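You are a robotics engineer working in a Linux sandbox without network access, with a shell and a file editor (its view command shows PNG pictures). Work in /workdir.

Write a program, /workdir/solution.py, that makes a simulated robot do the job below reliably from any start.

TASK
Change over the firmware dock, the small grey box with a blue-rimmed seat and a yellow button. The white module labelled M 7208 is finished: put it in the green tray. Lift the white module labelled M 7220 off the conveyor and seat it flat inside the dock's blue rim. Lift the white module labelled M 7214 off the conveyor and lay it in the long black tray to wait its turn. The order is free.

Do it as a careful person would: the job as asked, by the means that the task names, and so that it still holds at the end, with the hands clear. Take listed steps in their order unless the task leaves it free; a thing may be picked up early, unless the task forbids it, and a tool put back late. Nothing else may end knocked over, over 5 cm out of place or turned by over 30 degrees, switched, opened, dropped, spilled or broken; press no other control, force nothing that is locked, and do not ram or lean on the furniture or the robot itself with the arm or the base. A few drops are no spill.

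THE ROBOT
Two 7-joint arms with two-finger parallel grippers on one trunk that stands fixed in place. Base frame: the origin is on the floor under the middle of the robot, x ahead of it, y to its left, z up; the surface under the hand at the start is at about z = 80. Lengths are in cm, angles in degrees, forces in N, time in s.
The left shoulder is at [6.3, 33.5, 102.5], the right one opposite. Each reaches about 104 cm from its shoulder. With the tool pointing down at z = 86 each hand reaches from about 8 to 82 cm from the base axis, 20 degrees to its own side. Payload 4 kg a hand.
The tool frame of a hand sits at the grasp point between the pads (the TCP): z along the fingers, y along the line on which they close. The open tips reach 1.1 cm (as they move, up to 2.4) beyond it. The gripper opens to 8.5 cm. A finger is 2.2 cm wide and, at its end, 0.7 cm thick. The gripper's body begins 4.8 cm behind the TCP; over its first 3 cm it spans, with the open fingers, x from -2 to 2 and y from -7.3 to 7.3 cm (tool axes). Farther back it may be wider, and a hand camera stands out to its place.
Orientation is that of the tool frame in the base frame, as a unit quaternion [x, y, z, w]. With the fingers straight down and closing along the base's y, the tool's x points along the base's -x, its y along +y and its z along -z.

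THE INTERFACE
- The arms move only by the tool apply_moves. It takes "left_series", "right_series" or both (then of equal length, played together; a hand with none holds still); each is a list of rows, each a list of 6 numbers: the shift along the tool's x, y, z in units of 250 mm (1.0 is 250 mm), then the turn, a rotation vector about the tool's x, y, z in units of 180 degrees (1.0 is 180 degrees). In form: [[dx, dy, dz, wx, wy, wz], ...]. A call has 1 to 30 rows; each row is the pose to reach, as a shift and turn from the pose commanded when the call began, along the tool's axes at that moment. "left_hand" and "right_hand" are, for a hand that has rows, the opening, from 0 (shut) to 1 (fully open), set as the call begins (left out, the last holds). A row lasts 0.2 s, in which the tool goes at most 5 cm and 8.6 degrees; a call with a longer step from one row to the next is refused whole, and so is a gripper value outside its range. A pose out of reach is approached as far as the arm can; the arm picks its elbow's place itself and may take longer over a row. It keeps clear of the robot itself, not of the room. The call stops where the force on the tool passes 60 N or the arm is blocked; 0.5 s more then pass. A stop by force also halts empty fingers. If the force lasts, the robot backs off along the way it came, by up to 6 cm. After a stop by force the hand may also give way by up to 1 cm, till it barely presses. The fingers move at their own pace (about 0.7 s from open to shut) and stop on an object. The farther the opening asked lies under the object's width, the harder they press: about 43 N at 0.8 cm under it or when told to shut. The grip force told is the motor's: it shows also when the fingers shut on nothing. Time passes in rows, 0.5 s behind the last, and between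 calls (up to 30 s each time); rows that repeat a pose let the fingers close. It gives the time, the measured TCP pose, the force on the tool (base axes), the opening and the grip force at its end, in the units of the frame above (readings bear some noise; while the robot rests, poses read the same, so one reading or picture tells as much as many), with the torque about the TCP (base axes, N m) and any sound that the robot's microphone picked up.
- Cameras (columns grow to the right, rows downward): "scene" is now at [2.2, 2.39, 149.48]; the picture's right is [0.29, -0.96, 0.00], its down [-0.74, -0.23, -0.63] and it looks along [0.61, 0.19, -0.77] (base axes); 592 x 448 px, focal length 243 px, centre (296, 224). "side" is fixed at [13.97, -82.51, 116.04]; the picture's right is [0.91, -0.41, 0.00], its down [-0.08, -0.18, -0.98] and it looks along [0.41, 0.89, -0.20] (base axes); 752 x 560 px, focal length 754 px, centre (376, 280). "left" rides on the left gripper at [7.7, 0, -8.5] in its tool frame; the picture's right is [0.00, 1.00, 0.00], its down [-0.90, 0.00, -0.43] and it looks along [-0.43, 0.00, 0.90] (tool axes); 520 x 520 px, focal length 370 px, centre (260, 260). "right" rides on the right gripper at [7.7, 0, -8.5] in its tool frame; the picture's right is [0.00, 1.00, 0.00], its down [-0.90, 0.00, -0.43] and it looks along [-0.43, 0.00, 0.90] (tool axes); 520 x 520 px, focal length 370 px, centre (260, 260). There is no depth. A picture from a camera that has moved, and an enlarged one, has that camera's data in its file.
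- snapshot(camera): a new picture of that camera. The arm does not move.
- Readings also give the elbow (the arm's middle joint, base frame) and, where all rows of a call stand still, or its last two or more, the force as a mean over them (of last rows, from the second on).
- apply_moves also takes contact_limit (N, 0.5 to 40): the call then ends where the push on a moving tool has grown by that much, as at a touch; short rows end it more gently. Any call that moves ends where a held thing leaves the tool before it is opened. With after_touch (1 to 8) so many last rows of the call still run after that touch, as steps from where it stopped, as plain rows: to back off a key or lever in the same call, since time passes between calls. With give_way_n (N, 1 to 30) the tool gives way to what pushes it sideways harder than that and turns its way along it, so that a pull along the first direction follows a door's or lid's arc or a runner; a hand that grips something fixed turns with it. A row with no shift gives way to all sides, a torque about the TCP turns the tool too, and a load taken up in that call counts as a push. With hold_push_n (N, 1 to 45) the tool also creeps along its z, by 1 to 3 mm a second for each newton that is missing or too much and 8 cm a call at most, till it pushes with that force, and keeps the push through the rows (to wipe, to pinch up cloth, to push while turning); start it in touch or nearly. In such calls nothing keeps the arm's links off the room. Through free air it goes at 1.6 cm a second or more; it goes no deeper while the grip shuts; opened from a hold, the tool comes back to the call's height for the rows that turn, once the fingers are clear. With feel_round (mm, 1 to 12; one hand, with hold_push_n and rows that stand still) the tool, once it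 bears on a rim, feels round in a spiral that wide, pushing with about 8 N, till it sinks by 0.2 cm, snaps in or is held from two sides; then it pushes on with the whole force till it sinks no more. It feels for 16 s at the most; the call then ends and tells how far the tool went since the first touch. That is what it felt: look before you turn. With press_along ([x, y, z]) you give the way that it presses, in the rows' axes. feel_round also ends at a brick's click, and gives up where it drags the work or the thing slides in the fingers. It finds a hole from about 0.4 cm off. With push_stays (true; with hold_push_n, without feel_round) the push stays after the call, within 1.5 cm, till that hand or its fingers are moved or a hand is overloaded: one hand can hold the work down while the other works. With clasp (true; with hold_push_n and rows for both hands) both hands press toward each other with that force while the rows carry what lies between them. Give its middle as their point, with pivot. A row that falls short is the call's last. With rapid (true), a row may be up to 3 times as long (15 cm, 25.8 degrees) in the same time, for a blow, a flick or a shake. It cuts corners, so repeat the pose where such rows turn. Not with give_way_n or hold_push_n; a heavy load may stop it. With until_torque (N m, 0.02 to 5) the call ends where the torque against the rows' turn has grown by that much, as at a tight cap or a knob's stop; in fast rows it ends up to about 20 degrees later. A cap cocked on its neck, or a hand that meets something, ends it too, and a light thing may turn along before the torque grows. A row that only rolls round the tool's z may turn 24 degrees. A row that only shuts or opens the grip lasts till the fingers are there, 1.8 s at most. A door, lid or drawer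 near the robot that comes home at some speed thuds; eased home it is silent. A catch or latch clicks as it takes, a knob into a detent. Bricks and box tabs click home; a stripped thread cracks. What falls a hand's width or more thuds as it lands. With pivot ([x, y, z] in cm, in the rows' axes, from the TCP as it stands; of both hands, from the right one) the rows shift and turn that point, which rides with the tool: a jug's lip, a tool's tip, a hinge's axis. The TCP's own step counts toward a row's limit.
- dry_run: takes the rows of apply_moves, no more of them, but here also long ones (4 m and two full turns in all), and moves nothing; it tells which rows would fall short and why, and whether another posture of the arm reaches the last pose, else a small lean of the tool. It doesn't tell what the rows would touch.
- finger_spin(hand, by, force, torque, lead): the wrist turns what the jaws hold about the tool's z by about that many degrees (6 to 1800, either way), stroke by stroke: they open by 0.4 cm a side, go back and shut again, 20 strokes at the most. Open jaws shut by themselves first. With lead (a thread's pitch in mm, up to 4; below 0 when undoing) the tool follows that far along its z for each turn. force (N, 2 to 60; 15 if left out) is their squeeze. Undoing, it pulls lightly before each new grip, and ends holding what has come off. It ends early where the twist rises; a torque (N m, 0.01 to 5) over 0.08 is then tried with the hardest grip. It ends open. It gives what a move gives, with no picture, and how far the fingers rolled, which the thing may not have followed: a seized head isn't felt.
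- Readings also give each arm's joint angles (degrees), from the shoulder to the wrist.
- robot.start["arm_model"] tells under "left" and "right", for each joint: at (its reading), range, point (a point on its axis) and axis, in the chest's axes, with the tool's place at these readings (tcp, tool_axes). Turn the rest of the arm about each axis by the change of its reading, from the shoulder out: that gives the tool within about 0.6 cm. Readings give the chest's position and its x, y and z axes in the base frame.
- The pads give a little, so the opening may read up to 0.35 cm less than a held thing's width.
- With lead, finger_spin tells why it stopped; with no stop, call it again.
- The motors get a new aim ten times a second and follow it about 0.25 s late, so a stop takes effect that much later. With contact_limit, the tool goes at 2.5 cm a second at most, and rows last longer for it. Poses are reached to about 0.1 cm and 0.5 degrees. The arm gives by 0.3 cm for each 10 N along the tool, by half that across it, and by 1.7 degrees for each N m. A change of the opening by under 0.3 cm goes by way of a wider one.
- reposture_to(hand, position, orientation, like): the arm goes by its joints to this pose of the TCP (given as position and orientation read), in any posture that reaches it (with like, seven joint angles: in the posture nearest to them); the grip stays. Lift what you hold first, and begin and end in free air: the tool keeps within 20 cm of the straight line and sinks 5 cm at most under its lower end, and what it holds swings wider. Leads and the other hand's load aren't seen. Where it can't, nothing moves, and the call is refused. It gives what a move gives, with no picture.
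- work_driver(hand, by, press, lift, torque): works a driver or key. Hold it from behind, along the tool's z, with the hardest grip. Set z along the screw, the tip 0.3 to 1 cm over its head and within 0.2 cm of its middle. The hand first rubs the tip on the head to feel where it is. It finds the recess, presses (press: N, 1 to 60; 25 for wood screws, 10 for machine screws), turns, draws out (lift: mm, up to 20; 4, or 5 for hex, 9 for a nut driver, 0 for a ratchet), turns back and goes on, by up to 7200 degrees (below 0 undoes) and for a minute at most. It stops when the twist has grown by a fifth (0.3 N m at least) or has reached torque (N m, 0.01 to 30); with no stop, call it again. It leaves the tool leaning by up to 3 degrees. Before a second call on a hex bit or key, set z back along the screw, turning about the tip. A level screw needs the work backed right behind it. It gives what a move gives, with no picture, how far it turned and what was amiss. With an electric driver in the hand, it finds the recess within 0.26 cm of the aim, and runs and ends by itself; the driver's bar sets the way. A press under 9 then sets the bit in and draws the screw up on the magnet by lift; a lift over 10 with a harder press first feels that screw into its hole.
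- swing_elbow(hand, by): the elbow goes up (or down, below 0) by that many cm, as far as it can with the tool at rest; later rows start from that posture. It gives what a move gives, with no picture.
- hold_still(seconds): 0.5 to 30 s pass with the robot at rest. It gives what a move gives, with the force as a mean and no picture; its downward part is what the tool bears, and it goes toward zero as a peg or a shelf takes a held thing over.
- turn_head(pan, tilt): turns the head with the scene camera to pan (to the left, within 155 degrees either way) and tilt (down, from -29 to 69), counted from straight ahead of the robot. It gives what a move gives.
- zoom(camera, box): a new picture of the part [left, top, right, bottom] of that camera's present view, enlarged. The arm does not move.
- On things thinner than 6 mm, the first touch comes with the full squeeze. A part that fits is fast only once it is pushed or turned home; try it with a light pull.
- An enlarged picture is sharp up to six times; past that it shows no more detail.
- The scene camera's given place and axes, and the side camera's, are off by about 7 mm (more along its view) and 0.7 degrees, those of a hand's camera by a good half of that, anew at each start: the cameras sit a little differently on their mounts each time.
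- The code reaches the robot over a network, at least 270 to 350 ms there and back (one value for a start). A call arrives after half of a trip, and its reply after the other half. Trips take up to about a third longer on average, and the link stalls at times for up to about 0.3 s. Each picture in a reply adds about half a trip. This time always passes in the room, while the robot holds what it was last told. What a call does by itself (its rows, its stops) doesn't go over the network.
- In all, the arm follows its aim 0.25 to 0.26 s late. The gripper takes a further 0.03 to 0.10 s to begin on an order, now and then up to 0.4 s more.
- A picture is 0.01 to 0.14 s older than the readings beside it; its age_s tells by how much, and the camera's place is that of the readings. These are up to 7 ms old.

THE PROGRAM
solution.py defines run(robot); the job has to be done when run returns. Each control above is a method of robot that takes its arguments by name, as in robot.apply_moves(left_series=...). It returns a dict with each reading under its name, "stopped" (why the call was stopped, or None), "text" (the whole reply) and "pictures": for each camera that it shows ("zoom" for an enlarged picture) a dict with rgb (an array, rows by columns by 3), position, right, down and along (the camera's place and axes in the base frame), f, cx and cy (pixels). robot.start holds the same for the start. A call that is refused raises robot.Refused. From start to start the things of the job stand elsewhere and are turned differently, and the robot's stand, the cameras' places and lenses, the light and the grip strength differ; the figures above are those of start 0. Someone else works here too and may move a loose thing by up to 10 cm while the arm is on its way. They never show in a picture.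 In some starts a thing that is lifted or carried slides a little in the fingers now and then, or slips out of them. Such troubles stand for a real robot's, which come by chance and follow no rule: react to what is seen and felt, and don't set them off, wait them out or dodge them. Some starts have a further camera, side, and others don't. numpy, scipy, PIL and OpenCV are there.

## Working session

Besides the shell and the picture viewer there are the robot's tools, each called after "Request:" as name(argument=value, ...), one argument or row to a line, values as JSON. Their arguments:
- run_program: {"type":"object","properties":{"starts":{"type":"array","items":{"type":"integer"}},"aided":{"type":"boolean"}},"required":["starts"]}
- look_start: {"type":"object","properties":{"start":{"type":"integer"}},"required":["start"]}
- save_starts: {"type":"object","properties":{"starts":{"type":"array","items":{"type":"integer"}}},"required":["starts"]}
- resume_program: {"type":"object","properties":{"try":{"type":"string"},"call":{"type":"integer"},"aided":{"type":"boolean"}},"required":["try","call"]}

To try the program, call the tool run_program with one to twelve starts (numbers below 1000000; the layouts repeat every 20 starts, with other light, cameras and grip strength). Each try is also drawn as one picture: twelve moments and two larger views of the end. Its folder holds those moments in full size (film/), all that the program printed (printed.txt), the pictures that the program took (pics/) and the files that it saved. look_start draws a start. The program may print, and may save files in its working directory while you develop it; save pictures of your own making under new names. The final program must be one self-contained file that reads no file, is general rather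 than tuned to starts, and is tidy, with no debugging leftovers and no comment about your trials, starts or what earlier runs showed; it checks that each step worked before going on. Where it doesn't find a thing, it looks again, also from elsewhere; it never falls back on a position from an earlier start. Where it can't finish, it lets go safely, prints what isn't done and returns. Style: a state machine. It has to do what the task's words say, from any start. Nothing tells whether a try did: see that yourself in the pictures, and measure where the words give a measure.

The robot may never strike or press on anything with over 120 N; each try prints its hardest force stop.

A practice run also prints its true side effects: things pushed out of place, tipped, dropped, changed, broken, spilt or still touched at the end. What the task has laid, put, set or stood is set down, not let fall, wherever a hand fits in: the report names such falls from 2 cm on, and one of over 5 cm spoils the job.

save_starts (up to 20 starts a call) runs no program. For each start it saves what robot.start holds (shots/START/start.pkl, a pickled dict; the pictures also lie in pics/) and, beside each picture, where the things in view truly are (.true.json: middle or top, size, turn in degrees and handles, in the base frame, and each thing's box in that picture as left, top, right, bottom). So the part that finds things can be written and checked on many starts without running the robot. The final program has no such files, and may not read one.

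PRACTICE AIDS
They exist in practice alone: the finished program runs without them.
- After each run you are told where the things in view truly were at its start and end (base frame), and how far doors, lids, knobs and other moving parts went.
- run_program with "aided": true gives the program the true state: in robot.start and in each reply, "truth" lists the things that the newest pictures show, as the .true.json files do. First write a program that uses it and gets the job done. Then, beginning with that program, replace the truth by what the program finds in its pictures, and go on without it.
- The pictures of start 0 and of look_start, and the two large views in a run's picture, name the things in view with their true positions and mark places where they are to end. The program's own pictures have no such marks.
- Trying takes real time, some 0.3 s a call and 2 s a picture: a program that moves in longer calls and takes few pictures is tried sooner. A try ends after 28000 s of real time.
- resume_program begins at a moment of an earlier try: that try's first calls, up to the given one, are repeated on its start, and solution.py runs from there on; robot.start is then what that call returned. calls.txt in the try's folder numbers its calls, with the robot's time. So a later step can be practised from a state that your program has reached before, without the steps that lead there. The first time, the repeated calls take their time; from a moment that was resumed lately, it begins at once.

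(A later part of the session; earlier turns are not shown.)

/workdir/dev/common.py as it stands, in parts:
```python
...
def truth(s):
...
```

```bash
cd /workdir; ls -la . src dev view | head -120; cat src/a_head.py
```

```text
.:
total 44
drwxr-xr-x  9 agent agent 4096 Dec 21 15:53 .
drwxr-xr-x 22 root  root  4096 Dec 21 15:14 ..
drwxr-xr-x  2 agent agent 4096 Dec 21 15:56 dev
drwxr-xr-x  2 agent agent 4096 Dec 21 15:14 pics
drwxr-xr-x  5 agent agent 4096 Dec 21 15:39 runs
drwxr-xr-x 22 agent agent 4096 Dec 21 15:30 shots
-rw-r--r--  1 agent agent 4885 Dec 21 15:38 solution.py
drwxr-xr-x  2 agent agent 4096 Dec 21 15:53 src
drwxr-xr-x  3 agent agent 4096 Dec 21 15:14 start0
drwxr-xr-x  2 agent agent 4096 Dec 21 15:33 view

dev:
total 68
drwxr-xr-x 2 agent agent  4096 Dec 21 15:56 .
drwxr-xr-x 9 agent agent  4096 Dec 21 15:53 ..
-rw-r--r-- 1 agent agent   362 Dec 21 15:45 ba.pkl
-rw-r--r-- 1 agent agent  2252 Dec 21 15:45 ba.py
-rw-r--r-- 1 agent agent  2806 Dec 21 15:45 common.py
-rw-r--r-- 1 agent agent  1288 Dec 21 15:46 fing.py
-rw-r--r-- 1 agent agent  2752 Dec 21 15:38 probe_lib.py
-rw-r--r-- 1 agent agent  1017 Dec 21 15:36 reach.py
-rw-r--r-- 1 agent agent  1336 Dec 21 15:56 t_face.py
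-rw-r--r-- 1 agent agent   962 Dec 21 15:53 t_fing.py
-rw-r--r-- 1 agent agent  1210 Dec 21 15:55 t_scene.py
-rw-r--r-- 1 agent agent 23322 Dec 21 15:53 vis.py

src:
total 36
drwxr-xr-x 2 agent agent  4096 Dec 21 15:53 .
drwxr-xr-x 9 agent agent  4096 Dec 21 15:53 ..
-rw-r--r-- 1 agent agent  4933 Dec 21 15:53 a_head.py
-rw-r--r-- 1 agent agent 18389 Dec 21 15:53 b_vision.py

view:
total 10292
drwxr-xr-x 2 agent agent    4096 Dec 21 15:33 .
drwxr-xr-x 9 agent agent    4096 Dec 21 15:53 ..
-rw-r--r-- 1 agent agent 1542006 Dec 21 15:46 a.png
-rw-r--r-- 1 agent agent  706850 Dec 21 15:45 b.png
-rw-r--r-- 1 agent agent 3746607 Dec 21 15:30 scenes_a.png
-rw-r--r-- 1 agent agent 4528887 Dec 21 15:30 scenes_b.png
"""Change over the firmware dock.

M 7208 goes into the green tray, M 7220 into the dock's seat (bar code toward the end that
the rim's arrow marks) and M 7214 into the long black tray.

The head camera finds things roughly; the hand cameras, calibrated on their own fingers,
measure them and read the labels. A small planner picks the hand and the lean of each
grasp, and sets a module down on the bench for a new grip where one grip cannot do both
ends of the trip. The state machine is the class Changeover at the end of the file.

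Lengths are in cm, angles in degrees; a pose is a 4 x 4 matrix in the base frame.
"""
import itertools
from collections import Counter, namedtuple

import cv2
import numpy as np
from scipy.ndimage import map_coordinates
from scipy.optimize import least_squares
from scipy.spatial.transform import Rotation

GOALS = {"7208": "green tray", "7220": "dock", "7214": "black tray"}

# Sizes of the things. A module's x runs from its label to its vents; the dock's x runs from
# the end marked for the bar code to the yellow button.
BENCH_Z = 80.0
BELT_Z = BENCH_Z + 10.0
MODULE = np.array([5.0, 3.1, 1.5])      # half sizes
FACE_Z = 1.55                           # the print, over a module's middle
YELLOW_BUTTON = (9.0, -1.5)             # in the dock's frame

Holder = namedtuple("Holder", "inner outer floor rim foot")
HOLDERS = {                             # half sizes inside and outside, then heights
    "dock": Holder((5.4, 3.5), (6.6, 4.7), BENCH_Z + 2.5, BENCH_Z + 3.5, BENCH_Z + 2.5),
    "green tray": Holder((6.75, 7.0), (7.25, 7.5), BENCH_Z + 0.4, BENCH_Z + 2.5, BENCH_Z),
    "black tray": Holder((14.0, 6.25), (14.5, 6.75), BENCH_Z + 0.4, BENCH_Z + 2.2, BENCH_Z),
}

# The bench that the dock is bolted to, as boxes in the dock's frame:
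# x from, x to, y from, y to, height over the bench.
BENCH_TOP = (-125.0, 60.0, -35.5, 36.0)
BELT = (-51.0, -15.5, 7.5, 50.0)
FURNITURE = {
    "belt": (-53.5, -12.0, 6.5, 70.0, 10.0),
    "conveyor end": (-53.8, -11.7, 6.2, 8.0, 11.9),
    "belt stop": (-51.0, -15.5, 8.0, 10.2, 11.2),
    "left rail": (-53.8, -50.7, 6.5, 70.0, 11.6),
    "right rail": (-15.8, -11.7, 6.5, 70.0, 11.6),
    "tensioner": (-12.0, -9.7, 6.2, 15.0, 9.0),
    "sensor": (-15.8, -11.0, 16.0, 20.5, 14.6),
    "reflector": (-53.5, -50.7, 15.0, 21.0, 15.2),
    "bridge": (-75.0, -5.0, 50.0, 80.0, 26.0),
    "panel": (-83.5, -56.0, -5.5, 14.0, 10.5),
    "panel display": (-73.5, -57.0, 9.0, 16.0, 12.5),
    "printer": (-70.0, -57.5, 17.0, 38.0, 13.5),
    "scale": (-104.0, -85.0, -6.0, 17.0, 3.0),
    "dock body": (-7.3, 11.3, -6.2, 6.8, 2.5),
    "dock buttons": (7.7, 10.3, -2.8, 3.8, 4.0),
    "board rack": (-6.0, 12.0, 11.0, 38.0, 12.0),
    "reject tray": (13.0, 29.0, -5.0, 19.0, 2.6),
    "test box": (29.5, 70.0, -1.5, 16.0, 9.0),
}

# The arms and hands.
OPEN_WIDTH = 8.5
WRIST_LENGTH = 30.95                    # wrist to TCP
UPPER_ARM, FOREARM = 42.1, 31.4
REACH = (28.0, 71.5)                    # usable shoulder-to-wrist distance
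CAMERA_PLACE, CAMERA_TILT = (7.7, 0.0, -8.5), 25.53


# ---------------------------------------------------------------------------- geometry

def wrap(angle):
    return (angle + 180.0) % 360.0 - 180.0


def pose(position=(0.0, 0.0, 0.0), rotation=np.eye(3)):
    """A pose, or a stack of poses, from positions and rotation matrices."""
    position = np.asarray(position, float)
    shape = np.broadcast_shapes(position.shape[:-1], rotation.shape[:-2])
    result = np.zeros(shape + (4, 4))
    result[..., :3, :3], result[..., :3, 3], result[..., 3, 3] = rotation, position, 1.0
    return result


def turn(order, *angles):
    angles = np.stack(np.broadcast_arrays(*angles), -1)
    return Rotation.from_euler(order, angles, degrees=True).as_matrix()


def level(x, y, z, yaw=0.0):
    return pose(np.stack(np.broadcast_arrays(x, y, z), -1), turn("ZXY", yaw, 0.0, 0.0))


def nudge(change):
    """The pose of a shift and a rotation vector, given as six numbers."""
    return pose(change[:3], Rotation.from_rotvec(change[3:], degrees=True).as_matrix())


def raised(poses, height):
    return pose((0.0, 0.0, height)) @ poses


def transform(poses, points):
    return points @ np.swapaxes(poses[..., :3, :3], -1, -2) + poses[..., None, :3, 3]


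def yaw_of(poses):
    return np.degrees(np.arctan2(poses[..., 1, 0], poses[..., 0, 0]))


def tilt_of(frame):
    return np.degrees(np.arccos(np.clip(frame[2, 2], -1.0, 1.0)))


def gap(a, b):
    """Distance and angle between two poses."""
    angle = Rotation.from_matrix(a[:3, :3].T @ b[:3, :3]).magnitude()
    return np.linalg.norm(a[:3, 3] - b[:3, 3]), np.degrees(angle)


def corners(low, high):
    return np.array(list(itertools.product(*zip(low, high))), float)


def combinations(*values):
    """Every combination of the values, as one array for each argument."""
    return [grid.ravel() for grid in np.meshgrid(*map(np.asarray, values), indexing="ij")]
```

```bash
cd /workdir; cat src/b_vision.py
```

```text
# ------------------------------------------------------------------------------ vision

class View:
    """A picture together with its camera."""

    def __init__(self, picture, camera=None):
        self.picture = picture
        self.rgb = np.asarray(picture["rgb"], np.float32)
        self.grey = self.rgb.mean(axis=2)
        axes = np.column_stack([picture[key] for key in ("right", "down", "along")])
        self.camera = pose(picture["position"], axes) if camera is None else camera
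        self.lens = np.array([[picture["f"], 0.0, picture["cx"] - 0.5],
                              [0.0, picture["f"], picture["cy"] - 0.5], [0.0, 0.0, 1.0]])
        self.clear = np.ones(self.grey.shape, np.float32)

    def project(self, points, camera=None):
        camera = self.camera if camera is None else camera
        rays = transform(np.linalg.inv(camera), points) @ self.lens.T
        return rays[..., :2] / np.maximum(rays[..., 2:], 0.5)

    def hide(self, points):
        """Marks what the convex body round these points covers as not to be trusted."""
        pixels = np.clip(self.project(points), -2e4, 2e4).astype(np.int32)
        cv2.fillConvexPoly(self.clear, cv2.convexHull(pixels), 0.0)

    def homography(self, plane, canvas):
        """Maps the pixels of a canvas, laid on the plane, to those of the picture."""
        return self.lens @ (np.linalg.inv(self.camera) @ plane)[:3, [0, 1, 3]] @ canvas.to_plane

    def rectify(self, image, plane, canvas):
        depth = (np.linalg.inv(self.camera) @ plane)[2, 3]
        excess = canvas.step * self.lens[0, 0] / max(depth, 1.0)
        if excess > 1.2:
            image = cv2.GaussianBlur(image, (0, 0), min(0.4 * excess, 5.0))
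        return cv2.warpPerspective(image, self.homography(plane, canvas), canvas.size,
                                   flags=cv2.INTER_LINEAR | cv2.WARP_INVERSE_MAP)


class Canvas:
    """A grid of pixels on a plane, centred on its origin and seen from above."""

    def __init__(self, half_x, half_y, step):
        columns, rows = int(round(half_x / step)), int(round(half_y / step))
        self.step, self.size = step, (2 * columns + 1, 2 * rows + 1)
        self.to_plane = np.array([[step, 0.0, -columns * step], [0.0, -step, rows * step],
                                  [0.0, 0.0, 1.0]])
        self.x, self.y = np.meshgrid(np.arange(-columns, columns + 1) * step,
                                     np.arange(rows, -rows - 1, -1) * step)

    def rectangle(self, half_x, half_y, x=0.0, y=0.0):
        along = np.clip((half_x - abs(self.x - x)) / self.step + 0.5, 0.0, 1.0)
        across = np.clip((half_y - abs(self.y - y)) / self.step + 0.5, 0.0, 1.0)
        return (along * across).astype(np.float32)

    def blur(self, image, sigma):
        return cv2.GaussianBlur(image, (0, 0), sigma / self.step)


def sample(image, pixels):
    return map_coordinates(image, [pixels[..., 1], pixels[..., 0]], order=1, mode="constant")


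def correlate(image, kernel, yaw):
    """Slides the square kernel, turned by yaw, over the image."""
    size = kernel.shape[0]
    rotation = cv2.getRotationMatrix2D(((size - 1) / 2, (size - 1) / 2), float(yaw), 1.0)
    return cv2.filter2D(image, -1, cv2.warpAffine(kernel, rotation, (size, size)),
                        borderType=cv2.BORDER_CONSTANT)


def peaks(score_at, yaws, plane, canvas, count=1):
    """The best-scoring poses on a plane, at least 4 cm apart, with their scores."""
    best = np.full(canvas.x.shape, -np.inf)
    best_yaw = np.zeros(canvas.x.shape)
    for yaw in yaws:
        score = score_at(yaw)
        best_yaw[score > best] = yaw
        best = np.maximum(best, score)
    found = []
    for _ in range(count):
        at = np.unravel_index(np.argmax(best), best.shape)
        found.append((plane @ level(canvas.x[at], canvas.y[at], 0.0, best_yaw[at]), best[at]))
        best[np.hypot(canvas.x - canvas.x[at], canvas.y - canvas.y[at]) < 4.0] = -np.inf
    return found


def edge(start, end, bright, count):
    """Points on a straight edge, each with a neighbour along it and one on its bright side."""
    points = np.linspace(start, end, count)
    along = np.subtract(end, start) / np.linalg.norm(np.subtract(end, start))
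    return np.stack([points, points + 0.05 * along, points + 0.05 * np.asarray(bright)])


def edge_normals(pixels):
    along = pixels[1] - pixels[0]
    normals = along[:, ::-1] * (1.0, -1.0) / np.linalg.norm(along, axis=1, keepdims=True)
    return normals * np.sign(np.sum(normals * (pixels[2] - pixels[0]), axis=1, keepdims=True))


def fit_edges(view, image, pixels_at, start, spread, searches, contrast):
    """Fits parameters so that the edges pixels_at(parameters) lie on the image's edges.

    Returns the parameters, which edge points are in sight and which were found."""
    image = cv2.GaussianBlur(image, (0, 0), 0.8)
    clear = cv2.erode(view.clear, np.ones((5, 5)), borderValue=0)
    x = np.array(start, float)
    for search in searches:
        pixels = pixels_at(x)
        normals = edge_normals(pixels)
        offsets = np.arange(-search, search + 0.1, 0.25)
        lines = pixels[0][:, None] + offsets[:, None] * normals[:, None]
        rise = sample(image, lines + normals[:, None]) - sample(image, lines - normals[:, None])
        rise *= sample(clear, lines) > 0.99
        pick = np.argmax(rise * np.exp(-0.5 * (offsets / search) ** 2), axis=1)
        weights = np.maximum(rise, 0.0) ** 2 * (abs(offsets - offsets[pick, None]) <= 1.5)
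        targets = np.einsum("nk,nkd->nd", weights, lines) / (weights.sum(1)[:, None] + 1e-9)
        strong = rise[np.arange(len(pick)), pick] > contrast

        def misses(parameters):
            return np.sum((pixels_at(parameters)[0] - targets) * normals, axis=1)

        def residuals(parameters):
            scaled = misses(parameters)[strong] / max(0.7, search / 5.0)
            return np.r_[np.sign(scaled) * np.sqrt(np.log1p(scaled ** 2)),
                         parameters / spread]

        x = least_squares(residuals, x, max_nfev=30).x
    in_sight = sample(clear, pixels_at(x)[0]) > 0.99
    return x, in_sight, in_sight & strong & (abs(misses(x)) < 2.0)


def nominal_mount():
    sine, cosine = np.sin(np.radians(CAMERA_TILT)), np.cos(np.radians(CAMERA_TILT))
    return pose(CAMERA_PLACE, np.array([[0.0, -cosine, -sine], [1.0, 0.0, 0.0],
                                        [0.0, -sine, cosine]]))


def calibrate_mount(picture, width):
    """How a hand camera really sits, from the pads of its open fingers.

    Returns the correction to the camera's pose and the share of pad edges that it explains."""
    view = View(picture, nominal_mount())
    edges = []
    for side in (-1.0, 1.0):
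        face, near, far = (side * (width / 2 + depth) for depth in (0.0, 0.17, 0.7))
        edges += [edge((1.1, near, -2.5), (1.1, near, 0.5), (0, side, 0), 12),
                  edge((1.1, far, -2.5), (1.1, far, -0.4), (0, -side, 0), 10),
                  edge((1.1, near + side * 0.1, -2.68), (1.1, far - side * 0.1, -2.68), (0, 0, 1), 5),
                  edge((-1.1, face, -2.4), (-1.1, face, 0.5), (-1, 0, 0), 12),
                  edge((-0.6, face, 1.06), (0.6, face, 1.06), (0, 0, 1), 12)]
    edges = np.concatenate(edges, axis=1)
    image = 16.0 * np.sqrt(view.grey)
    smooth = cv2.GaussianBlur(image, (0, 0), 1.5)
    normals = edge_normals(view.project(edges))
    shifts = np.column_stack(combinations(*[np.arange(-1.7, 1.71, 0.1)] * 3))
    pixels = view.project(edges[0], view.camera @ pose(shifts))
    rise = sample(smooth, pixels + 2.5 * normals) - sample(smooth, pixels - 2.5 * normals)
    shift = shifts[np.argmax(np.tanh(rise / 25.0).sum(axis=1))]
    change, _, found = fit_edges(view, image, lambda x: view.project(edges, view.camera @ nudge(x)),
                                 np.r_[shift, 0, 0, 0], np.repeat([0.6, 0.25], 3), (4, 3, 2), 6.0)
    return nudge(change), found.mean()


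def colour_evidence(view, name):
    """An image that is near 1 where the picture has the holder's colour and near 0 elsewhere."""
    red, green, blue = np.moveaxis(view.rgb, 2, 0)
    if name == "dock":
        return np.clip((blue - red - 12.0) / 45.0, 0.0, 1.0) * (green > (red + blue) / 2 - 6.0)
    if name == "green tray":
        return np.clip((green - np.maximum(red, blue) - 10.0) / 35.0, 0.0, 1.0)
    bench = np.percentile(view.grey[view.clear > 0], 70) if view.clear.any() else 255.0
    colourless = np.ptp(view.rgb, axis=2) < 35.0
    return np.clip((0.75 * max(bench, 150.0) - view.grey) / (0.3 * max(bench, 150.0)), 0, 1) * colourless


def find_dock(view, plane, half_size):
    """The blue rim with a yellow button beside it; None if there is none."""
    holder = HOLDERS["dock"]
    canvas, patch = Canvas(*half_size, 0.4), Canvas(12.0, 12.0, 0.4)
    plane = raised(plane, holder.rim - plane[2, 3])
    blue = view.rectify(colour_evidence(view, "dock"), plane, canvas)
    yellow = np.clip((view.rgb[..., :2].min(axis=2) - view.rgb[..., 2] - 30.0) / 60.0, 0.0, 1.0)
    yellow = cv2.dilate(view.rectify(yellow, plane, canvas), np.ones((3, 3)))
    outer = patch.rectangle(*holder.outer)
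    ring = outer - patch.rectangle(*holder.inner)
    others = patch.rectangle(*np.add(holder.outer, 2.5)) - patch.rectangle(*np.add(holder.outer, 1.0))
    others += patch.rectangle(3.5, 1.6)
    button = patch.rectangle(0.8, 0.8, *YELLOW_BUTTON)
    rim = ring / ring.sum() - others / others.sum()

    def score_at(yaw):
        return correlate(blue, rim, yaw) * (0.3 + 0.7 * correlate(yellow, button / button.sum(), yaw))

    (found, score), = peaks(score_at, np.arange(0, 360, 6), plane, canvas)
    return raised(found, -holder.rim) if score > 0.2 else None


def find_tray(view, name, plane, half_size):
    """The best match for a tray of known size, of which a part may be hidden; or None."""
    holder = HOLDERS[name]
    canvas, patch = Canvas(*half_size, 0.4), Canvas(19.0, 19.0, 0.4)
    height = (holder.rim + holder.foot) / 2
    plane = raised(plane, height - plane[2, 3])
    evidence = view.rectify((2.0 * colour_evidence(view, name) - 1.0) * view.clear, plane, canvas)
    inside = patch.rectangle(*holder.outer)
    border = patch.rectangle(*np.add(holder.outer, 2.0)) - inside
    tray, bench = np.maximum(evidence, 0.0), np.maximum(-evidence, 0.0)

    def score_at(yaw):
        return (correlate(tray, inside - 0.7 * border, yaw) - correlate(bench, inside, yaw)) / inside.sum()

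    (found, score), = peaks(score_at, np.arange(0, 180, 3), plane, canvas)
    return raised(found, -height) if score > 0.15 else None


def fit_holder(view, name, guess, play):
    """Refines a holder's pose, known to about `play` cm, on its outline.

    Returns the pose, the length of outline in sight and the share of it that was found."""
    holder = HOLDERS[name]
    eye = (np.linalg.inv(guess) @ view.camera)[:3, 3]
    edges = []
    for axis, side in itertools.product((0, 1), (-1.0, 1.0)):
        out, along = side * np.eye(3)[axis], np.eye(3)[1 - axis]
        middle = out * holder.outer[axis]
        middle[2] = holder.foot if eye @ out > holder.outer[axis] else holder.rim
        half = holder.outer[1 - axis] - 1.0
        edges.append(edge(middle - half * along, middle + half * along, -out, int(4 * half)))
    edges = np.concatenate(edges, axis=1)

    def moved(x):
        return guess @ level(x[0], x[1], 0.0, x[2])

    search = play * view.lens[0, 0] / np.linalg.norm(eye - (0.0, 0.0, holder.rim))
    change, in_sight, found = fit_edges(
        view, colour_evidence(view, name), lambda x: view.project(transform(moved(x), edges)),
        np.zeros(3), np.array([play, play, 5.0 * play]), np.geomspace(max(search, 3.0), 3.0, 4), 0.15)
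    return moved(change), 0.5 * in_sight.sum(), found.sum() / max(in_sight.sum(), 1)


class Face:
    """The print on a module's top: finds it in a picture, measures its pose and reads it."""

    NUMBER = (-1.24, -0.71, 0.525)      # left of the last two digits, and their pitch
    FINE = Canvas(4.6, 2.6, 0.025)

    def __init__(self):
        fine = self.FINE
        common = 0.27 * fine.rectangle(1.95, 0.175, -1.8, 1.235)        # RADIO MODULE
        common += 0.40 * fine.rectangle(1.57, 0.44, -1.8, 0.18)         # bar code
        common += 0.20 * fine.rectangle(1.16, 0.11, -1.8, -0.42)        # its digits
        common += sum(0.30 * fine.rectangle(0.08, 1.7, 1.82 + 0.45 * k) for k in range(6))
        common += self.glyph("M", -2.99, 0.33)
        self.prints = {label: common + sum(self.glyph(digit, -2.055 + 0.525 * k, 0.23)
                                           for k, digit in enumerate(label)) for label in GOALS}
        self.blank = np.mean(list(self.prints.values()), axis=0)

    def glyph(self, character, x, half_width):
        sheet = np.zeros((200, 200), np.uint8)
        cv2.putText(sheet, character, (30, 160), cv2.FONT_HERSHEY_SIMPLEX, 5.0, 255, 20)
        left, top, width, height = cv2.boundingRect(sheet)
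        cell = self.FINE.rectangle(half_width, 0.325, x, -1.165) > 0.5
        shape = (cell.any(axis=0).sum(), cell.any(axis=1).sum())
        image = np.zeros(cell.shape, np.float32)
        image[cell] = cv2.resize(sheet[top:top + height, left:left + width], shape,
                                 interpolation=cv2.INTER_AREA).ravel() * (0.75 / 255)
        return image

    def template(self, canvas, sigma, image=None):
        image = self.FINE.blur(self.blank if image is None else image, sigma)
        return cv2.warpPerspective(image, np.linalg.inv(self.FINE.to_plane) @ canvas.to_plane,
                                   canvas.size, flags=cv2.INTER_LINEAR | cv2.WARP_INVERSE_MAP)

    @staticmethod
    def ink(view, plane, canvas):
        """How much darker than its white surroundings each spot is, and where it is white."""
        grey = view.rectify(view.grey, plane, canvas)
        size = 2 * int(0.65 / canvas.step) + 1
        white = cv2.morphologyEx(grey, cv2.MORPH_CLOSE,
                                 cv2.getStructuringElement(cv2.MORPH_ELLIPSE, (size, size)))
        bright = np.clip((white - 110.0) / 40.0, 0.0, 1.0)
        return bright * (1.0 - grey / np.maximum(white, 1.0)), bright

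    def candidates(self, view, plane, half_size, yaws, count):
        """Rough poses of faces that lie in the plane."""
        canvas, patch = Canvas(half_size[0] + 5.5, half_size[1] + 5.5, 0.125), Canvas(5.4, 5.4, 0.125)
        ink, bright = self.ink(view, plane, canvas)
        ink = canvas.blur(ink + 0.1 * (1.0 - bright), 0.2)
        area = patch.rectangle(4.4, 2.4)
        area /= area.sum()
        template = self.template(patch, 0.2)
        template = area * (template - np.sum(area * template))
        template /= np.sqrt(np.sum(template ** 2 / np.maximum(area, 1e-9)))

        def score_at(yaw):
            variance = correlate(ink ** 2, area, yaw) - correlate(ink, area, yaw) ** 2
            return correlate(ink, template, yaw) / np.sqrt(np.maximum(variance, 0.0) + 4e-4)

        return [face for face, score in peaks(score_at, yaws, plane, canvas, count) if score > 0.4]

    def fit(self, view, face, spread):
        """Refines a face's pose; spread tells how far it may shift and turn in its own axes.

        Returns the pose and the correlation with the print."""
        start, match = face, 0.0
        for sigma, step in ((0.3, 0.1), (0.16, 0.08), (0.1, 0.05)):
            canvas, patch = Canvas(6.5, 4.5, step), Canvas(4.4, 2.2, 1.5 * step)
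            ink, bright = self.ink(view, face, canvas)
            ink = canvas.blur(ink, sigma)
            points = np.dstack([patch.x, patch.y, 0.0 * patch.x]).reshape(-1, 3)
            to_canvas = np.linalg.inv(view.homography(face, canvas))

            def read(image, change):
                pixels = view.project(transform(face @ nudge(change), points))
                return sample(image, cv2.perspectiveTransform(pixels[None], to_canvas)[0])

            usable = read(canvas.blur(bright, 0.2), np.zeros(6)) > 0.9
            if usable.mean() < 0.55:
                return face, 0.0
            weights = np.where(points[:, 0] > 1.0, 2.0, 1.0)[usable]

            def normalised(values):
                values = values[usable] * weights
                return (values - values.mean()) / (np.linalg.norm(values - values.mean()) + 1e-6)

            template = normalised(self.template(patch, sigma).ravel())

            def residuals(change):
                total = np.linalg.inv(start) @ face @ nudge(change)
                total = np.r_[total[:3, 3], Rotation.from_matrix(total[:3, :3]).as_rotvec(degrees=True)]
                return np.r_[normalised(read(ink, change)) - template, 0.03 * total / spread]

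            change = least_squares(residuals, np.zeros(6), x_scale=np.repeat([0.1, 1.0], 3),
                                   max_nfev=15, ftol=1e-4).x
            match = float(normalised(read(ink, change)) @ template)
            face = face @ nudge(change)
        return face, match

    def read(self, view, face):
        """The label that the digits match clearly best, or None."""
        canvas = Canvas(0.85, 0.52, 0.025)
        digits = level(-0.74, -1.165, 0.0)
        grey = canvas.blur(view.rectify(view.grey, face @ digits, canvas), 0.03)
        shifted = Canvas(0.58, 0.4, 0.025)
        shifted.to_plane[:2, 2] += digits[:2, 3]
        scores = {label: max(cv2.matchTemplate(-grey, self.template(shifted, sigma, image),
                                               cv2.TM_CCOEFF_NORMED).max() for sigma in (0.04, 0.07))
                  for label, image in self.prints.items()}
        best, second = sorted(scores, key=scores.get, reverse=True)[:2]
        self.last_scores = scores
        return best if scores[best] > 0.6 and scores[best] - scores[second] > 0.08 else None

    def find(self, view, module, half_size, yaws, spread, count=1):
        """Modules near the given pose, as (pose, label or None), the best match first."""
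        found = []
        for face in self.candidates(view, module @ pose((0.0, 0.0, FACE_Z)), half_size, yaws, count):
            face, match = self.fit(view, face, np.array(spread))
            self.last_match = match
            if match > 0.7:
                found.append((match, face @ pose((0.0, 0.0, -FACE_Z)), self.read(view, face)))
        return [entry[1:] for entry in sorted(found, key=lambda entry: -entry[0])]
```

```bash
cd /workdir; cat dev/common.py; echo -------; cat dev/probe_lib.py; echo -------; cat dev/t_face.py; echo ------; cat dev/t_scene.py
```

```text
import json,pickle,numpy as np,cv2
def truth(s):
    seen={}
    for c in ['scene','left','right','side']:
        try: t=json.load(open(f'/workdir/shots/{s}/pics/000_{c}.true.json'))
        except Exception as e: continue
        for o in t['things']:
            o=dict(o); o.pop('box',None)
            seen[json.dumps(o)]=o
    return list(seen.values())
def start(s): return pickle.load(open(f'/workdir/shots/{s}/start.pkl','rb'))
def save(name,rgb): cv2.imwrite(name,np.ascontiguousarray(rgb[...,::-1]) if rgb.ndim==3 else rgb)
def grid(ims,cols):
    h=max(i.shape[0] for i in ims); w=max(i.shape[1] for i in ims)
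    rows=(len(ims)+cols-1)//cols
    out=np.zeros((rows*h,cols*w,3),np.uint8)
    for k,i in enumerate(ims):
        if i.ndim==2: i=np.dstack([i]*3)
        out[k//cols*h:k//cols*h+i.shape[0],k%cols*w:k%cols*w+i.shape[1]]=i
    return out
def proj(c,P):
    d=np.asarray(P,float)-c['position']; z=d@c['along']
    return np.stack([c['cx']+c['f']*(d@c['right'])/z, c['cy']+c['f']*(d@c['down'])/z],-1)
def ray(c,u,v): return c['along']+(u-c['cx'])/c['f']*c['right']+(v-c['cy'])/c['f']*c['down']
def hit(c,u,v,z):
    d=ray(c,u,v); return c['position']+d*(z-c['position'][2])/d[2]
def tri(obs):
    A=np.zeros((3,3));b=np.zeros(3)
    for c,u,v in obs:
        d=ray(c,u,v); d/=np.linalg.norm(d); M=np.eye(3)-np.outer(d,d); A+=M; b+=M@c['position']
    return np.linalg.solve(A,b)
def top(c,x0,x1,y0,y1,z,res,step=5):
    xs=np.arange(x1,x0,-res); ys=np.arange(y1,y0,-res)
    X,Y=np.meshgrid(xs,ys,indexing='ij'); uv=(proj(c,np.dstack([X,Y,X*0+z]))-.5).astype(np.float32)
    im=cv2.remap(c['rgb'],uv[...,0],uv[...,1],cv2.INTER_CUBIC)
    if step:
      for x in np.arange(np.ceil(x0/step)*step,x1,step):
        i=int(round((x1-x)/res)); im[i:i+1,::4]=(255,0,0); cv2.putText(im,'%g'%x,(0,i),0,.4,(255,0,255),1)
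      for y in np.arange(np.ceil(y0/step)*step,y1,step):
        j=int(round((y1-y)/res)); im[::4,j:j+1]=(255,0,0); cv2.putText(im,'%g'%y,(j,12),0,.4,(255,0,255),1)
    return im
from scipy.spatial.transform import Rotation as Rot
def toolpose(c,h): return np.array(c['read'][h+'_position']), Rot.from_quat(c['read'][h+'_orientation']).as_matrix()
def intool(c,h):
    p,R=toolpose(c,h); d=dict(c); d['position']=R.T@(c['position']-p)
    for k in('right','down','along'): d[k]=R.T@c[k]
    return d
def axes(c): return np.stack([c['right'],c['down'],c['along']],1)
def corrected(c,x):
    A=axes(c); d=dict(c); d['position']=c['position']+A@x[:3]; A=A@Rot.from_rotvec(x[3:6]).as_matrix()
    d['right'],d['down'],d['along']=A.T; return d
def rect(c,org,ex,ey,us,vs,img=None):
    U,V=np.meshgrid(us,vs); P=org+U[...,None]*ex+V[...,None]*ey
    uv=(proj(c,P)-.5).astype(np.float32)
    return cv2.remap(c['rgb'] if img is None else img,uv[...,0],uv[...,1],cv2.INTER_CUBIC)
-------
import numpy as np, pickle, time
from scipy.spatial.transform import Rotation as Rot
SH={'left':np.array([6.3,33.5,102.5]),'right':np.array([6.3,-33.5,102.5])}
FLIP=np.diag([1.,-1,-1])
def wrap(a): return (a+180)%360-180
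def att(psi,th=0,ph=0): return Rot.from_euler('ZXY',[psi,ph,-th],degrees=True).as_matrix()@FLIP
def angles(R):
    a=Rot.from_matrix(R@FLIP).as_euler('ZXY',degrees=True); return a[0],-a[2],a[1]
def proj(c,p):
    d=np.array(p)-c['position']; z=d@c['along']; return c['cx']+c['f']*(d@c['right'])/z, c['cy']+c['f']*(d@c['down'])/z
class P:
    def __init__(s,robot): s.robot=robot; s.r=robot.start; s.out=[]
    def pose(s,h): return np.array(s.r[h+'_position']), Rot.from_quat(s.r[h+'_orientation']).as_matrix()
    def az(s,h,p,R):
        w=p-30.95*R[:,2]-SH[h]; return np.degrees(np.arctan2(w[1],w[0]))
    def go(s,h,p,psi,th=0,ph=0,step=4.,**k):
        p=np.array(p,float); p0,R0=s.pose(h); a0=np.array(angles(R0))
        r0=s.az(h,p0,R0); r1=s.az(h,p,att(psi,th,ph))
        j7=s.r[h+'_joint angles'][6]*(1 if h=='right' else -1)
        h0=j7+wrap(a0[0]-r0-j7); h1=wrap(psi-r1)
        d=wrap(psi-a0[0])
        if abs(d)>45: d=h1-h0+r1-r0
        da=np.array([d,th-a0[1],ph-a0[2]])
        n=int(max(np.linalg.norm(p-p0)/step,np.linalg.norm(da)/7))+1
        W=[(p0+(p-p0)*t,att(*(a0+da*t))) for t in np.arange(1,n+1)/n]
        for i in range(0,n,24):
            rows=[list(np.r_[R0.T@(q-p0)/25,Rot.from_matrix(R0.T@R).as_rotvec()/np.pi]) for q,R in W[i:i+24]]
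            s.r=s.robot.apply_moves(**{h+'_series':rows},**k); p0,R0=W[min(i+23,n-1)]
            ex=[l for l in s.r['text'].split('\n') if not l.startswith(('left_','right_','chest','head','time'))]
            print(h,p,psi,th,'->',s.r[h+'_position'],np.round(angles(s.pose(h)[1]),1),s.r[h+'_joint angles'],s.r[h+'_contact_force'],s.r['stopped'],ex)
            if s.r['stopped']: break
    def grip(s,h,w):
        s.r=s.robot.apply_moves(**{h+'_series':[[0]*6],h+'_hand':w/8.5}); print('grip',w,s.r['time_s'],s.r[h+'_grip_width'],s.r[h+'_grip_force'],s.r[h+'_contact_force'],s.r[h+'_position'])
    def keep(s,tag,c,q):
        c=dict(c); c['tag']=tag; c['read']={k:v for k,v in s.r.items() if k not in('pictures','text','truth','arm_model')}; c['truth']=q.get('truth'); s.out.append(c); return c
    def snap(s,cam,tag):
        q=s.robot.snapshot(camera=cam); return s.keep(cam+':'+tag,q['pictures'][cam],q)
    def zoom(s,cam,c,p,size,tag):
        u,v=proj(c,p); H,Wd=c['rgb'].shape[:2]; a=size*Wd/H
        u=np.clip(u,a,Wd-a); v=np.clip(v,size,H-size)
        q=s.robot.zoom(camera=cam,box=[int(u-a),int(v-size),int(u+a),int(v+size)]); return s.keep(cam+':zoom:'+tag,q['pictures']['zoom'],q)
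    def save(s): pickle.dump(s.out,open('out.pkl','wb'))
-------
import sys,time; sys.path.insert(0,'dev')
import common as C, pickle
from vis import *
np.set_printoptions(precision=2,suppress=True,linewidth=200)
F=Face()
def hv(c,M): v=View(c); v.camera=v.camera@M; return v
def show(r): return [(np.round(T[:3,3],2),round(float(yaw_of(T)),1),round(float(tilt_of(T)),1),l) for T,l in r],round(F.last_match,2),{k:round(float(x),2) for k,x in F.last_scores.items()}
FREE=(2,2,2,15,15,15); FLAT=(2,2,.1,.5,.5,15)
for s in (0,7):
    o=pickle.load(open(f'runs/003_start{s}/out.pkl','rb')); M,_=calibrate_mount(o[3],8.5)
    for i in (1,2,3,4,5,6,7,8,9,10,11,13,18):
        v=hv(o[i],M); t=time.time()
        r=F.find(v,level(54,-24,84),(10,10),np.arange(0,360,7.5),FREE); t=time.time()-t
        D,L,q=fit_holder(v,'dock',level(55.5,-26.3,0,-87),1.5)
        print(s,i,*show(r),round(t,1),'dock',D[:2,3],round(float(yaw_of(D)),1),L,round(q,2))
o=pickle.load(open(f'runs/002_start0/out.pkl','rb')); M,_=calibrate_mount(C.start(0)['pictures']['left'],8.54)
for i in (3,4,5): print(i,*show(F.find(hv(o[i],M),level(82,8,91.5),(20,18),np.arange(0,360,7.5),FREE,3)))
for i in (6,7,8):
    t=time.time(); print(i,*show(F.find(View(o[i]),level(82,8,91.5),(20,18),np.arange(0,360,7.5),FLAT,3)),time.time()-t)
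C.save('view/a.png',np.vstack([(255-255*p).clip(0,255).astype(np.uint8) for p in F.prints.values()]))
------
import sys,time; sys.path.insert(0,'dev')
import common as C, pickle
from vis import *
np.set_printoptions(precision=2,suppress=True,linewidth=200)
def hide(v,dock):
    for n,(x0,x1,y0,y1,h) in FURNITURE.items():
        v.hide(transform(dock,corners((x0,y0,80+(2.5 if y0>6 and x1<-9 and x0>-55 else 0)),(x1,y1,80+h))))
    v.hide(transform(dock,corners((-125,-100,80),(60,-36,80))))
def err(T,o,per=360): 
    if T is None: return 'None'
    c=o.get('top') or o['centre']; return '(%5.2f %5.2f %5.1f)'%(T[0,3]-c[0],T[1,3]-c[1],(yaw_of(T)-o['yaw']+per/2)%per-per/2)
if __name__=='__main__':
  for s in range(20):
    d=C.start(s); T={o['name']:o for o in C.truth(s)}; t=time.time()
    v=View(d['pictures']['scene'])
    dock=find_dock(v,level(50,0,80),(35,70)); 
    d2,L,q=fit_holder(v,'dock',dock,1.0)
    o=T['firmware dock seat']; hide(v,level(*o['top'][:2],0,o['yaw']))
    msg=f"{s} dock {err(dock,o)} {err(d2,o)} {q:.2f}"
    for n,k,per in(('green tray','green pass tray',90),('black tray','black parts tray',180)):
        g=find_tray(v,n,level(42,5,80),(35,70)); g2,L,q=fit_holder(v,n,g,1.5)
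        msg+=f" | {err(g,T[k],per)} {err(g2,T[k],per)} {L} {q:.2f}"
    print(msg,round(time.time()-t,1))
```

```bash
cd /workdir; sed -i 's/^F=Face()/F=Face(); F.last_match=0; F.last_scores={}/' dev/t_face.py; cat src/a_head.py src/b_vision.py > dev/vis.py; time python dev/t_face.py; python - <<'E'
import sys; sys.path.insert(0,'dev')
import common as C
for s in (0,7):
    for o in C.truth(s):
        if 'module' in o['name'] or 'dock' in o['name']: print(s,o)
E
```

```text
0 1 [] 0.46 {} 1.0 dock [ 55.19 -25.38] -89.9 36.0 0.75
0 2 [(array([ 55.12, -25.43,  83.98]), -90.1, 0.3, '7208')] 0.92 {'7208': 0.95, '7220': 0.65, '7214': 0.46} 1.0 dock [ 55.1  -25.45] -89.9 36.0 1.0
0 3 [(array([ 55.11, -25.5 ,  83.91]), -90.0, 0.3, '7208')] 0.95 {'7208': 0.94, '7220': 0.62, '7214': 0.45} 1.0 dock [ 55.13 -25.53] -89.9 36.0 1.0
0 4 [(array([ 55.04, -25.5 ,  83.94]), -90.1, 0.3, '7208')] 0.89 {'7208': 0.93, '7220': 0.62, '7214': 0.48} 1.0 dock [ 54.98 -25.52] -89.7 36.0 1.0
0 5 [(array([ 55.06, -25.46,  84.01]), -90.0, 0.0, '7208')] 0.96 {'7208': 0.93, '7220': 0.63, '7214': 0.5} 0.9 dock [ 55.05 -25.43] -90.0 36.0 1.0
0 6 [(array([ 55.06, -25.46,  83.96]), -90.1, 0.5, '7208')] 0.9 {'7208': 0.94, '7220': 0.64, '7214': 0.47} 1.0 dock [ 55.04 -25.48] -89.9 36.0 1.0
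0 7 [(array([ 55.12, -25.45,  83.93]), -90.1, 1.4, '7208')] 0.86 {'7208': 0.95, '7220': 0.65, '7214': 0.47} 1.5 dock [ 55.08 -25.5 ] -90.0 36.0 1.0
0 8 [(array([ 55.11, -25.48,  84.04]), -90.1, 0.3, '7208')] 0.87 {'7208': 0.94, '7220': 0.65, '7214': 0.43} 1.1 dock [ 55.12 -25.42] -90.0 36.0 1.0
0 9 [(array([ 55.09, -25.46,  83.96]), -90.1, 0.3, '7208')] 0.96 {'7208': 0.93, '7220': 0.61, '7214': 0.42} 0.9 dock [ 55.1  -25.48] -89.9 36.0 1.0
0 10 [(array([ 55.09, -25.45,  83.98]), -90.0, 0.1, '7208')] 0.97 {'7208': 0.94, '7220': 0.63, '7214': 0.42} 1.0 dock [ 55.09 -25.45] -89.9 29.0 1.0
0 11 [(array([ 55.06, -25.51,  83.98]), -90.1, 0.7, '7208')] 0.9 {'7208': 0.93, '7220': 0.63, '7214': 0.42} 1.1 dock [ 55.06 -25.56] -89.9 36.0 0.76
0 13 [(array([ 54.96, -25.52,  83.99]), -90.0, 0.7, '7208')] 0.95 {'7208': 0.93, '7220': 0.61, '7214': 0.4} 1.1 dock [ 55.06 -25.56] -90.0 36.0 0.54
0 18 [(array([ 55.08, -25.46,  83.97]), -90.0, 0.1, '7208')] 0.94 {'7208': 0.93, '7220': 0.62, '7214': 0.41} 0.9 dock [ 55.07 -25.45] -90.0 27.0 0.96
7 1 [(array([ 54.96, -25.31,  83.98]), -90.3, 0.2, '7208')] 0.77 {'7208': 0.87, '7220': 0.64, '7214': 0.6} 1.0 dock [ 54.91 -25.3 ] -89.9 36.0 0.75
7 2 [(array([ 54.97, -25.4 ,  83.96]), -90.0, 0.3, '7208')] 0.87 {'7208': 0.94, '7220': 0.63, '7214': 0.44} 1.0 dock [ 54.93 -25.42] -89.8 36.0 1.0
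7 3 [(array([ 54.99, -25.43,  83.95]), -90.0, 0.0, '7208')] 0.94 {'7208': 0.92, '7220': 0.61, '7214': 0.46} 0.9 dock [ 54.98 -25.45] -89.8 36.0 1.0
7 4 [(array([ 54.99, -25.45,  83.97]), -89.9, 0.2, '7208')] 0.96 {'7208': 0.95, '7220': 0.64, '7214': 0.46} 0.9 dock [ 54.96 -25.48] -89.4 36.0 0.99
7 5 [(array([ 54.97, -25.45,  84.01]), -90.0, 0.1, '7208')] 0.96 {'7208': 0.96, '7220': 0.64, '7214': 0.52} 0.9 dock [ 54.96 -25.45] -89.9 36.0 1.0
7 6 [(array([ 54.95, -25.46,  84.02]), -90.1, 0.4, '7208')] 0.93 {'7208': 0.95, '7220': 0.62, '7214': 0.48} 1.0 dock [ 54.93 -25.52] -89.9 36.0 1.0
7 7 [(array([ 55.05, -25.44,  83.97]), -90.1, 0.2, '7208')] 0.91 {'7208': 0.93, '7220': 0.63, '7214': 0.45} 1.2 dock [ 55.01 -25.46] -89.8 36.0 1.0
7 8 [(array([ 54.99, -25.43,  84.05]), -90.1, 0.1, '7208')] 0.85 {'7208': 0.94, '7220': 0.64, '7214': 0.47} 1.0 dock [ 54.99 -25.39] -89.9 36.0 1.0
7 9 [(array([ 54.98, -25.42,  84.  ]), -90.1, 0.2, '7208')] 0.97 {'7208': 0.94, '7220': 0.62, '7214': 0.44} 1.3 dock [ 54.98 -25.41] -89.9 36.0 1.0
7 10 [(array([ 54.98, -25.41,  83.99]), -90.0, 0.3, '7208')] 0.96 {'7208': 0.94, '7220': 0.63, '7214': 0.41} 1.1 dock [ 54.98 -27.52] -89.9 25.0 0.74
7 11 [(array([ 55.02, -25.52,  83.92]), -90.0, 0.4, '7208')] 0.96 {'7208': 0.91, '7220': 0.6, '7214': 0.37} 1.2 dock [ 55.01 -25.54] -89.9 36.0 0.81
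7 13 [(array([ 55.07, -25.52,  83.91]), -90.0, 0.3, '7208')] 0.95 {'7208': 0.91, '7220': 0.59, '7214': 0.38} 1.1 dock [ 55.   -25.53] -90.0 36.0 0.53
7 18 [(array([ 54.98, -25.33,  83.93]), -90.0, 0.1, '7208')] 0.95 {'7208': 0.92, '7220': 0.62, '7214': 0.42} 1.0 dock [ 54.99 -25.4 ] -90.0 24.5 1.0
3 [(array([74.46, 18.12, 91.48]), -9.2, 0.2, None)] 0.61 {'7208': 0.5, '7220': 0.68, '7214': 0.67}
4 [(array([74.47, 18.12, 91.45]), -9.2, 0.3, None), (array([70.95, 19.02, 91.55]), 165.0, 0.3, None)] 0.0 {'7208': 0.37, '7220': 0.26, '7214': 0.42}
5 [(array([89.78, -3.  , 91.47]), -6.0, 0.6, '7220')] 0.0 {'7208': 0.64, '7220': 0.95, '7214': 0.34}
6 [] 0.18 {'7208': 0.64, '7220': 0.95, '7214': 0.34} 3.481295347213745
7 [(array([73.86, 18.14, 91.45]), -8.2, 0.2, None), (array([89.04, -2.61, 91.54]), -0.9, 0.1, '7220')] 0.28 {'7208': 0.51, '7220': 0.7, '7214': 0.46} 4.012138605117798
8 [(array([89.24, -2.66, 91.42]), -1.9, 0.3, '7220')] 0.0 {'7208': 0.63, '7220': 0.91, '7214': 0.41} 3.7429211139678955
0 {'name': 'radio module', 'centre': [55.0, -25.5, 84.0], 'size': [10.0, 6.2, 3.0], 'yaw': -90.0, 'tilt': 0, 'foot_top_z': [82.5, 85.5]}
0 {'name': 'radio module', 'centre': [89.9, -3.0, 91.5], 'size': [10.0, 6.2, 3.0], 'yaw': -4.0, 'tilt': 0, 'foot_top_z': [90.0, 93.0]}
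0 {'name': 'firmware dock seat', 'top': [55.0, -25.5, 82.5], 'size': [10.2, 6.4], 'yaw': -90.0}
0 {'name': 'radio module', 'centre': [74.5, 18.0, 91.5], 'size': [10.0, 6.2, 3.0], 'yaw': -11.0, 'tilt': 0, 'foot_top_z': [90.0, 93.0]}
7 {'name': 'radio module', 'centre': [55.0, -25.5, 84.0], 'size': [10.0, 6.2, 3.0], 'yaw': -90.0, 'tilt': 0, 'foot_top_z': [82.5, 85.5]}
7 {'name': 'radio module', 'centre': [69.7, -1.6, 91.5], 'size': [10.0, 6.2, 3.0], 'yaw': -78.0, 'tilt': 0, 'foot_top_z': [90.0, 93.0]}
7 {'name': 'firmware dock seat', 'top': [55.0, -25.5, 82.5], 'size': [10.2, 6.4], 'yaw': -90.0}
7 {'name': 'radio module', 'centre': [82.7, 5.9, 91.5], 'size': [10.0, 6.2, 3.0], 'yaw': 173.0, 'tilt': 0, 'foot_top_z': [90.0, 93.0]}
real	0m55.411s
user	1m9.361s
sys	0m1.387s
```

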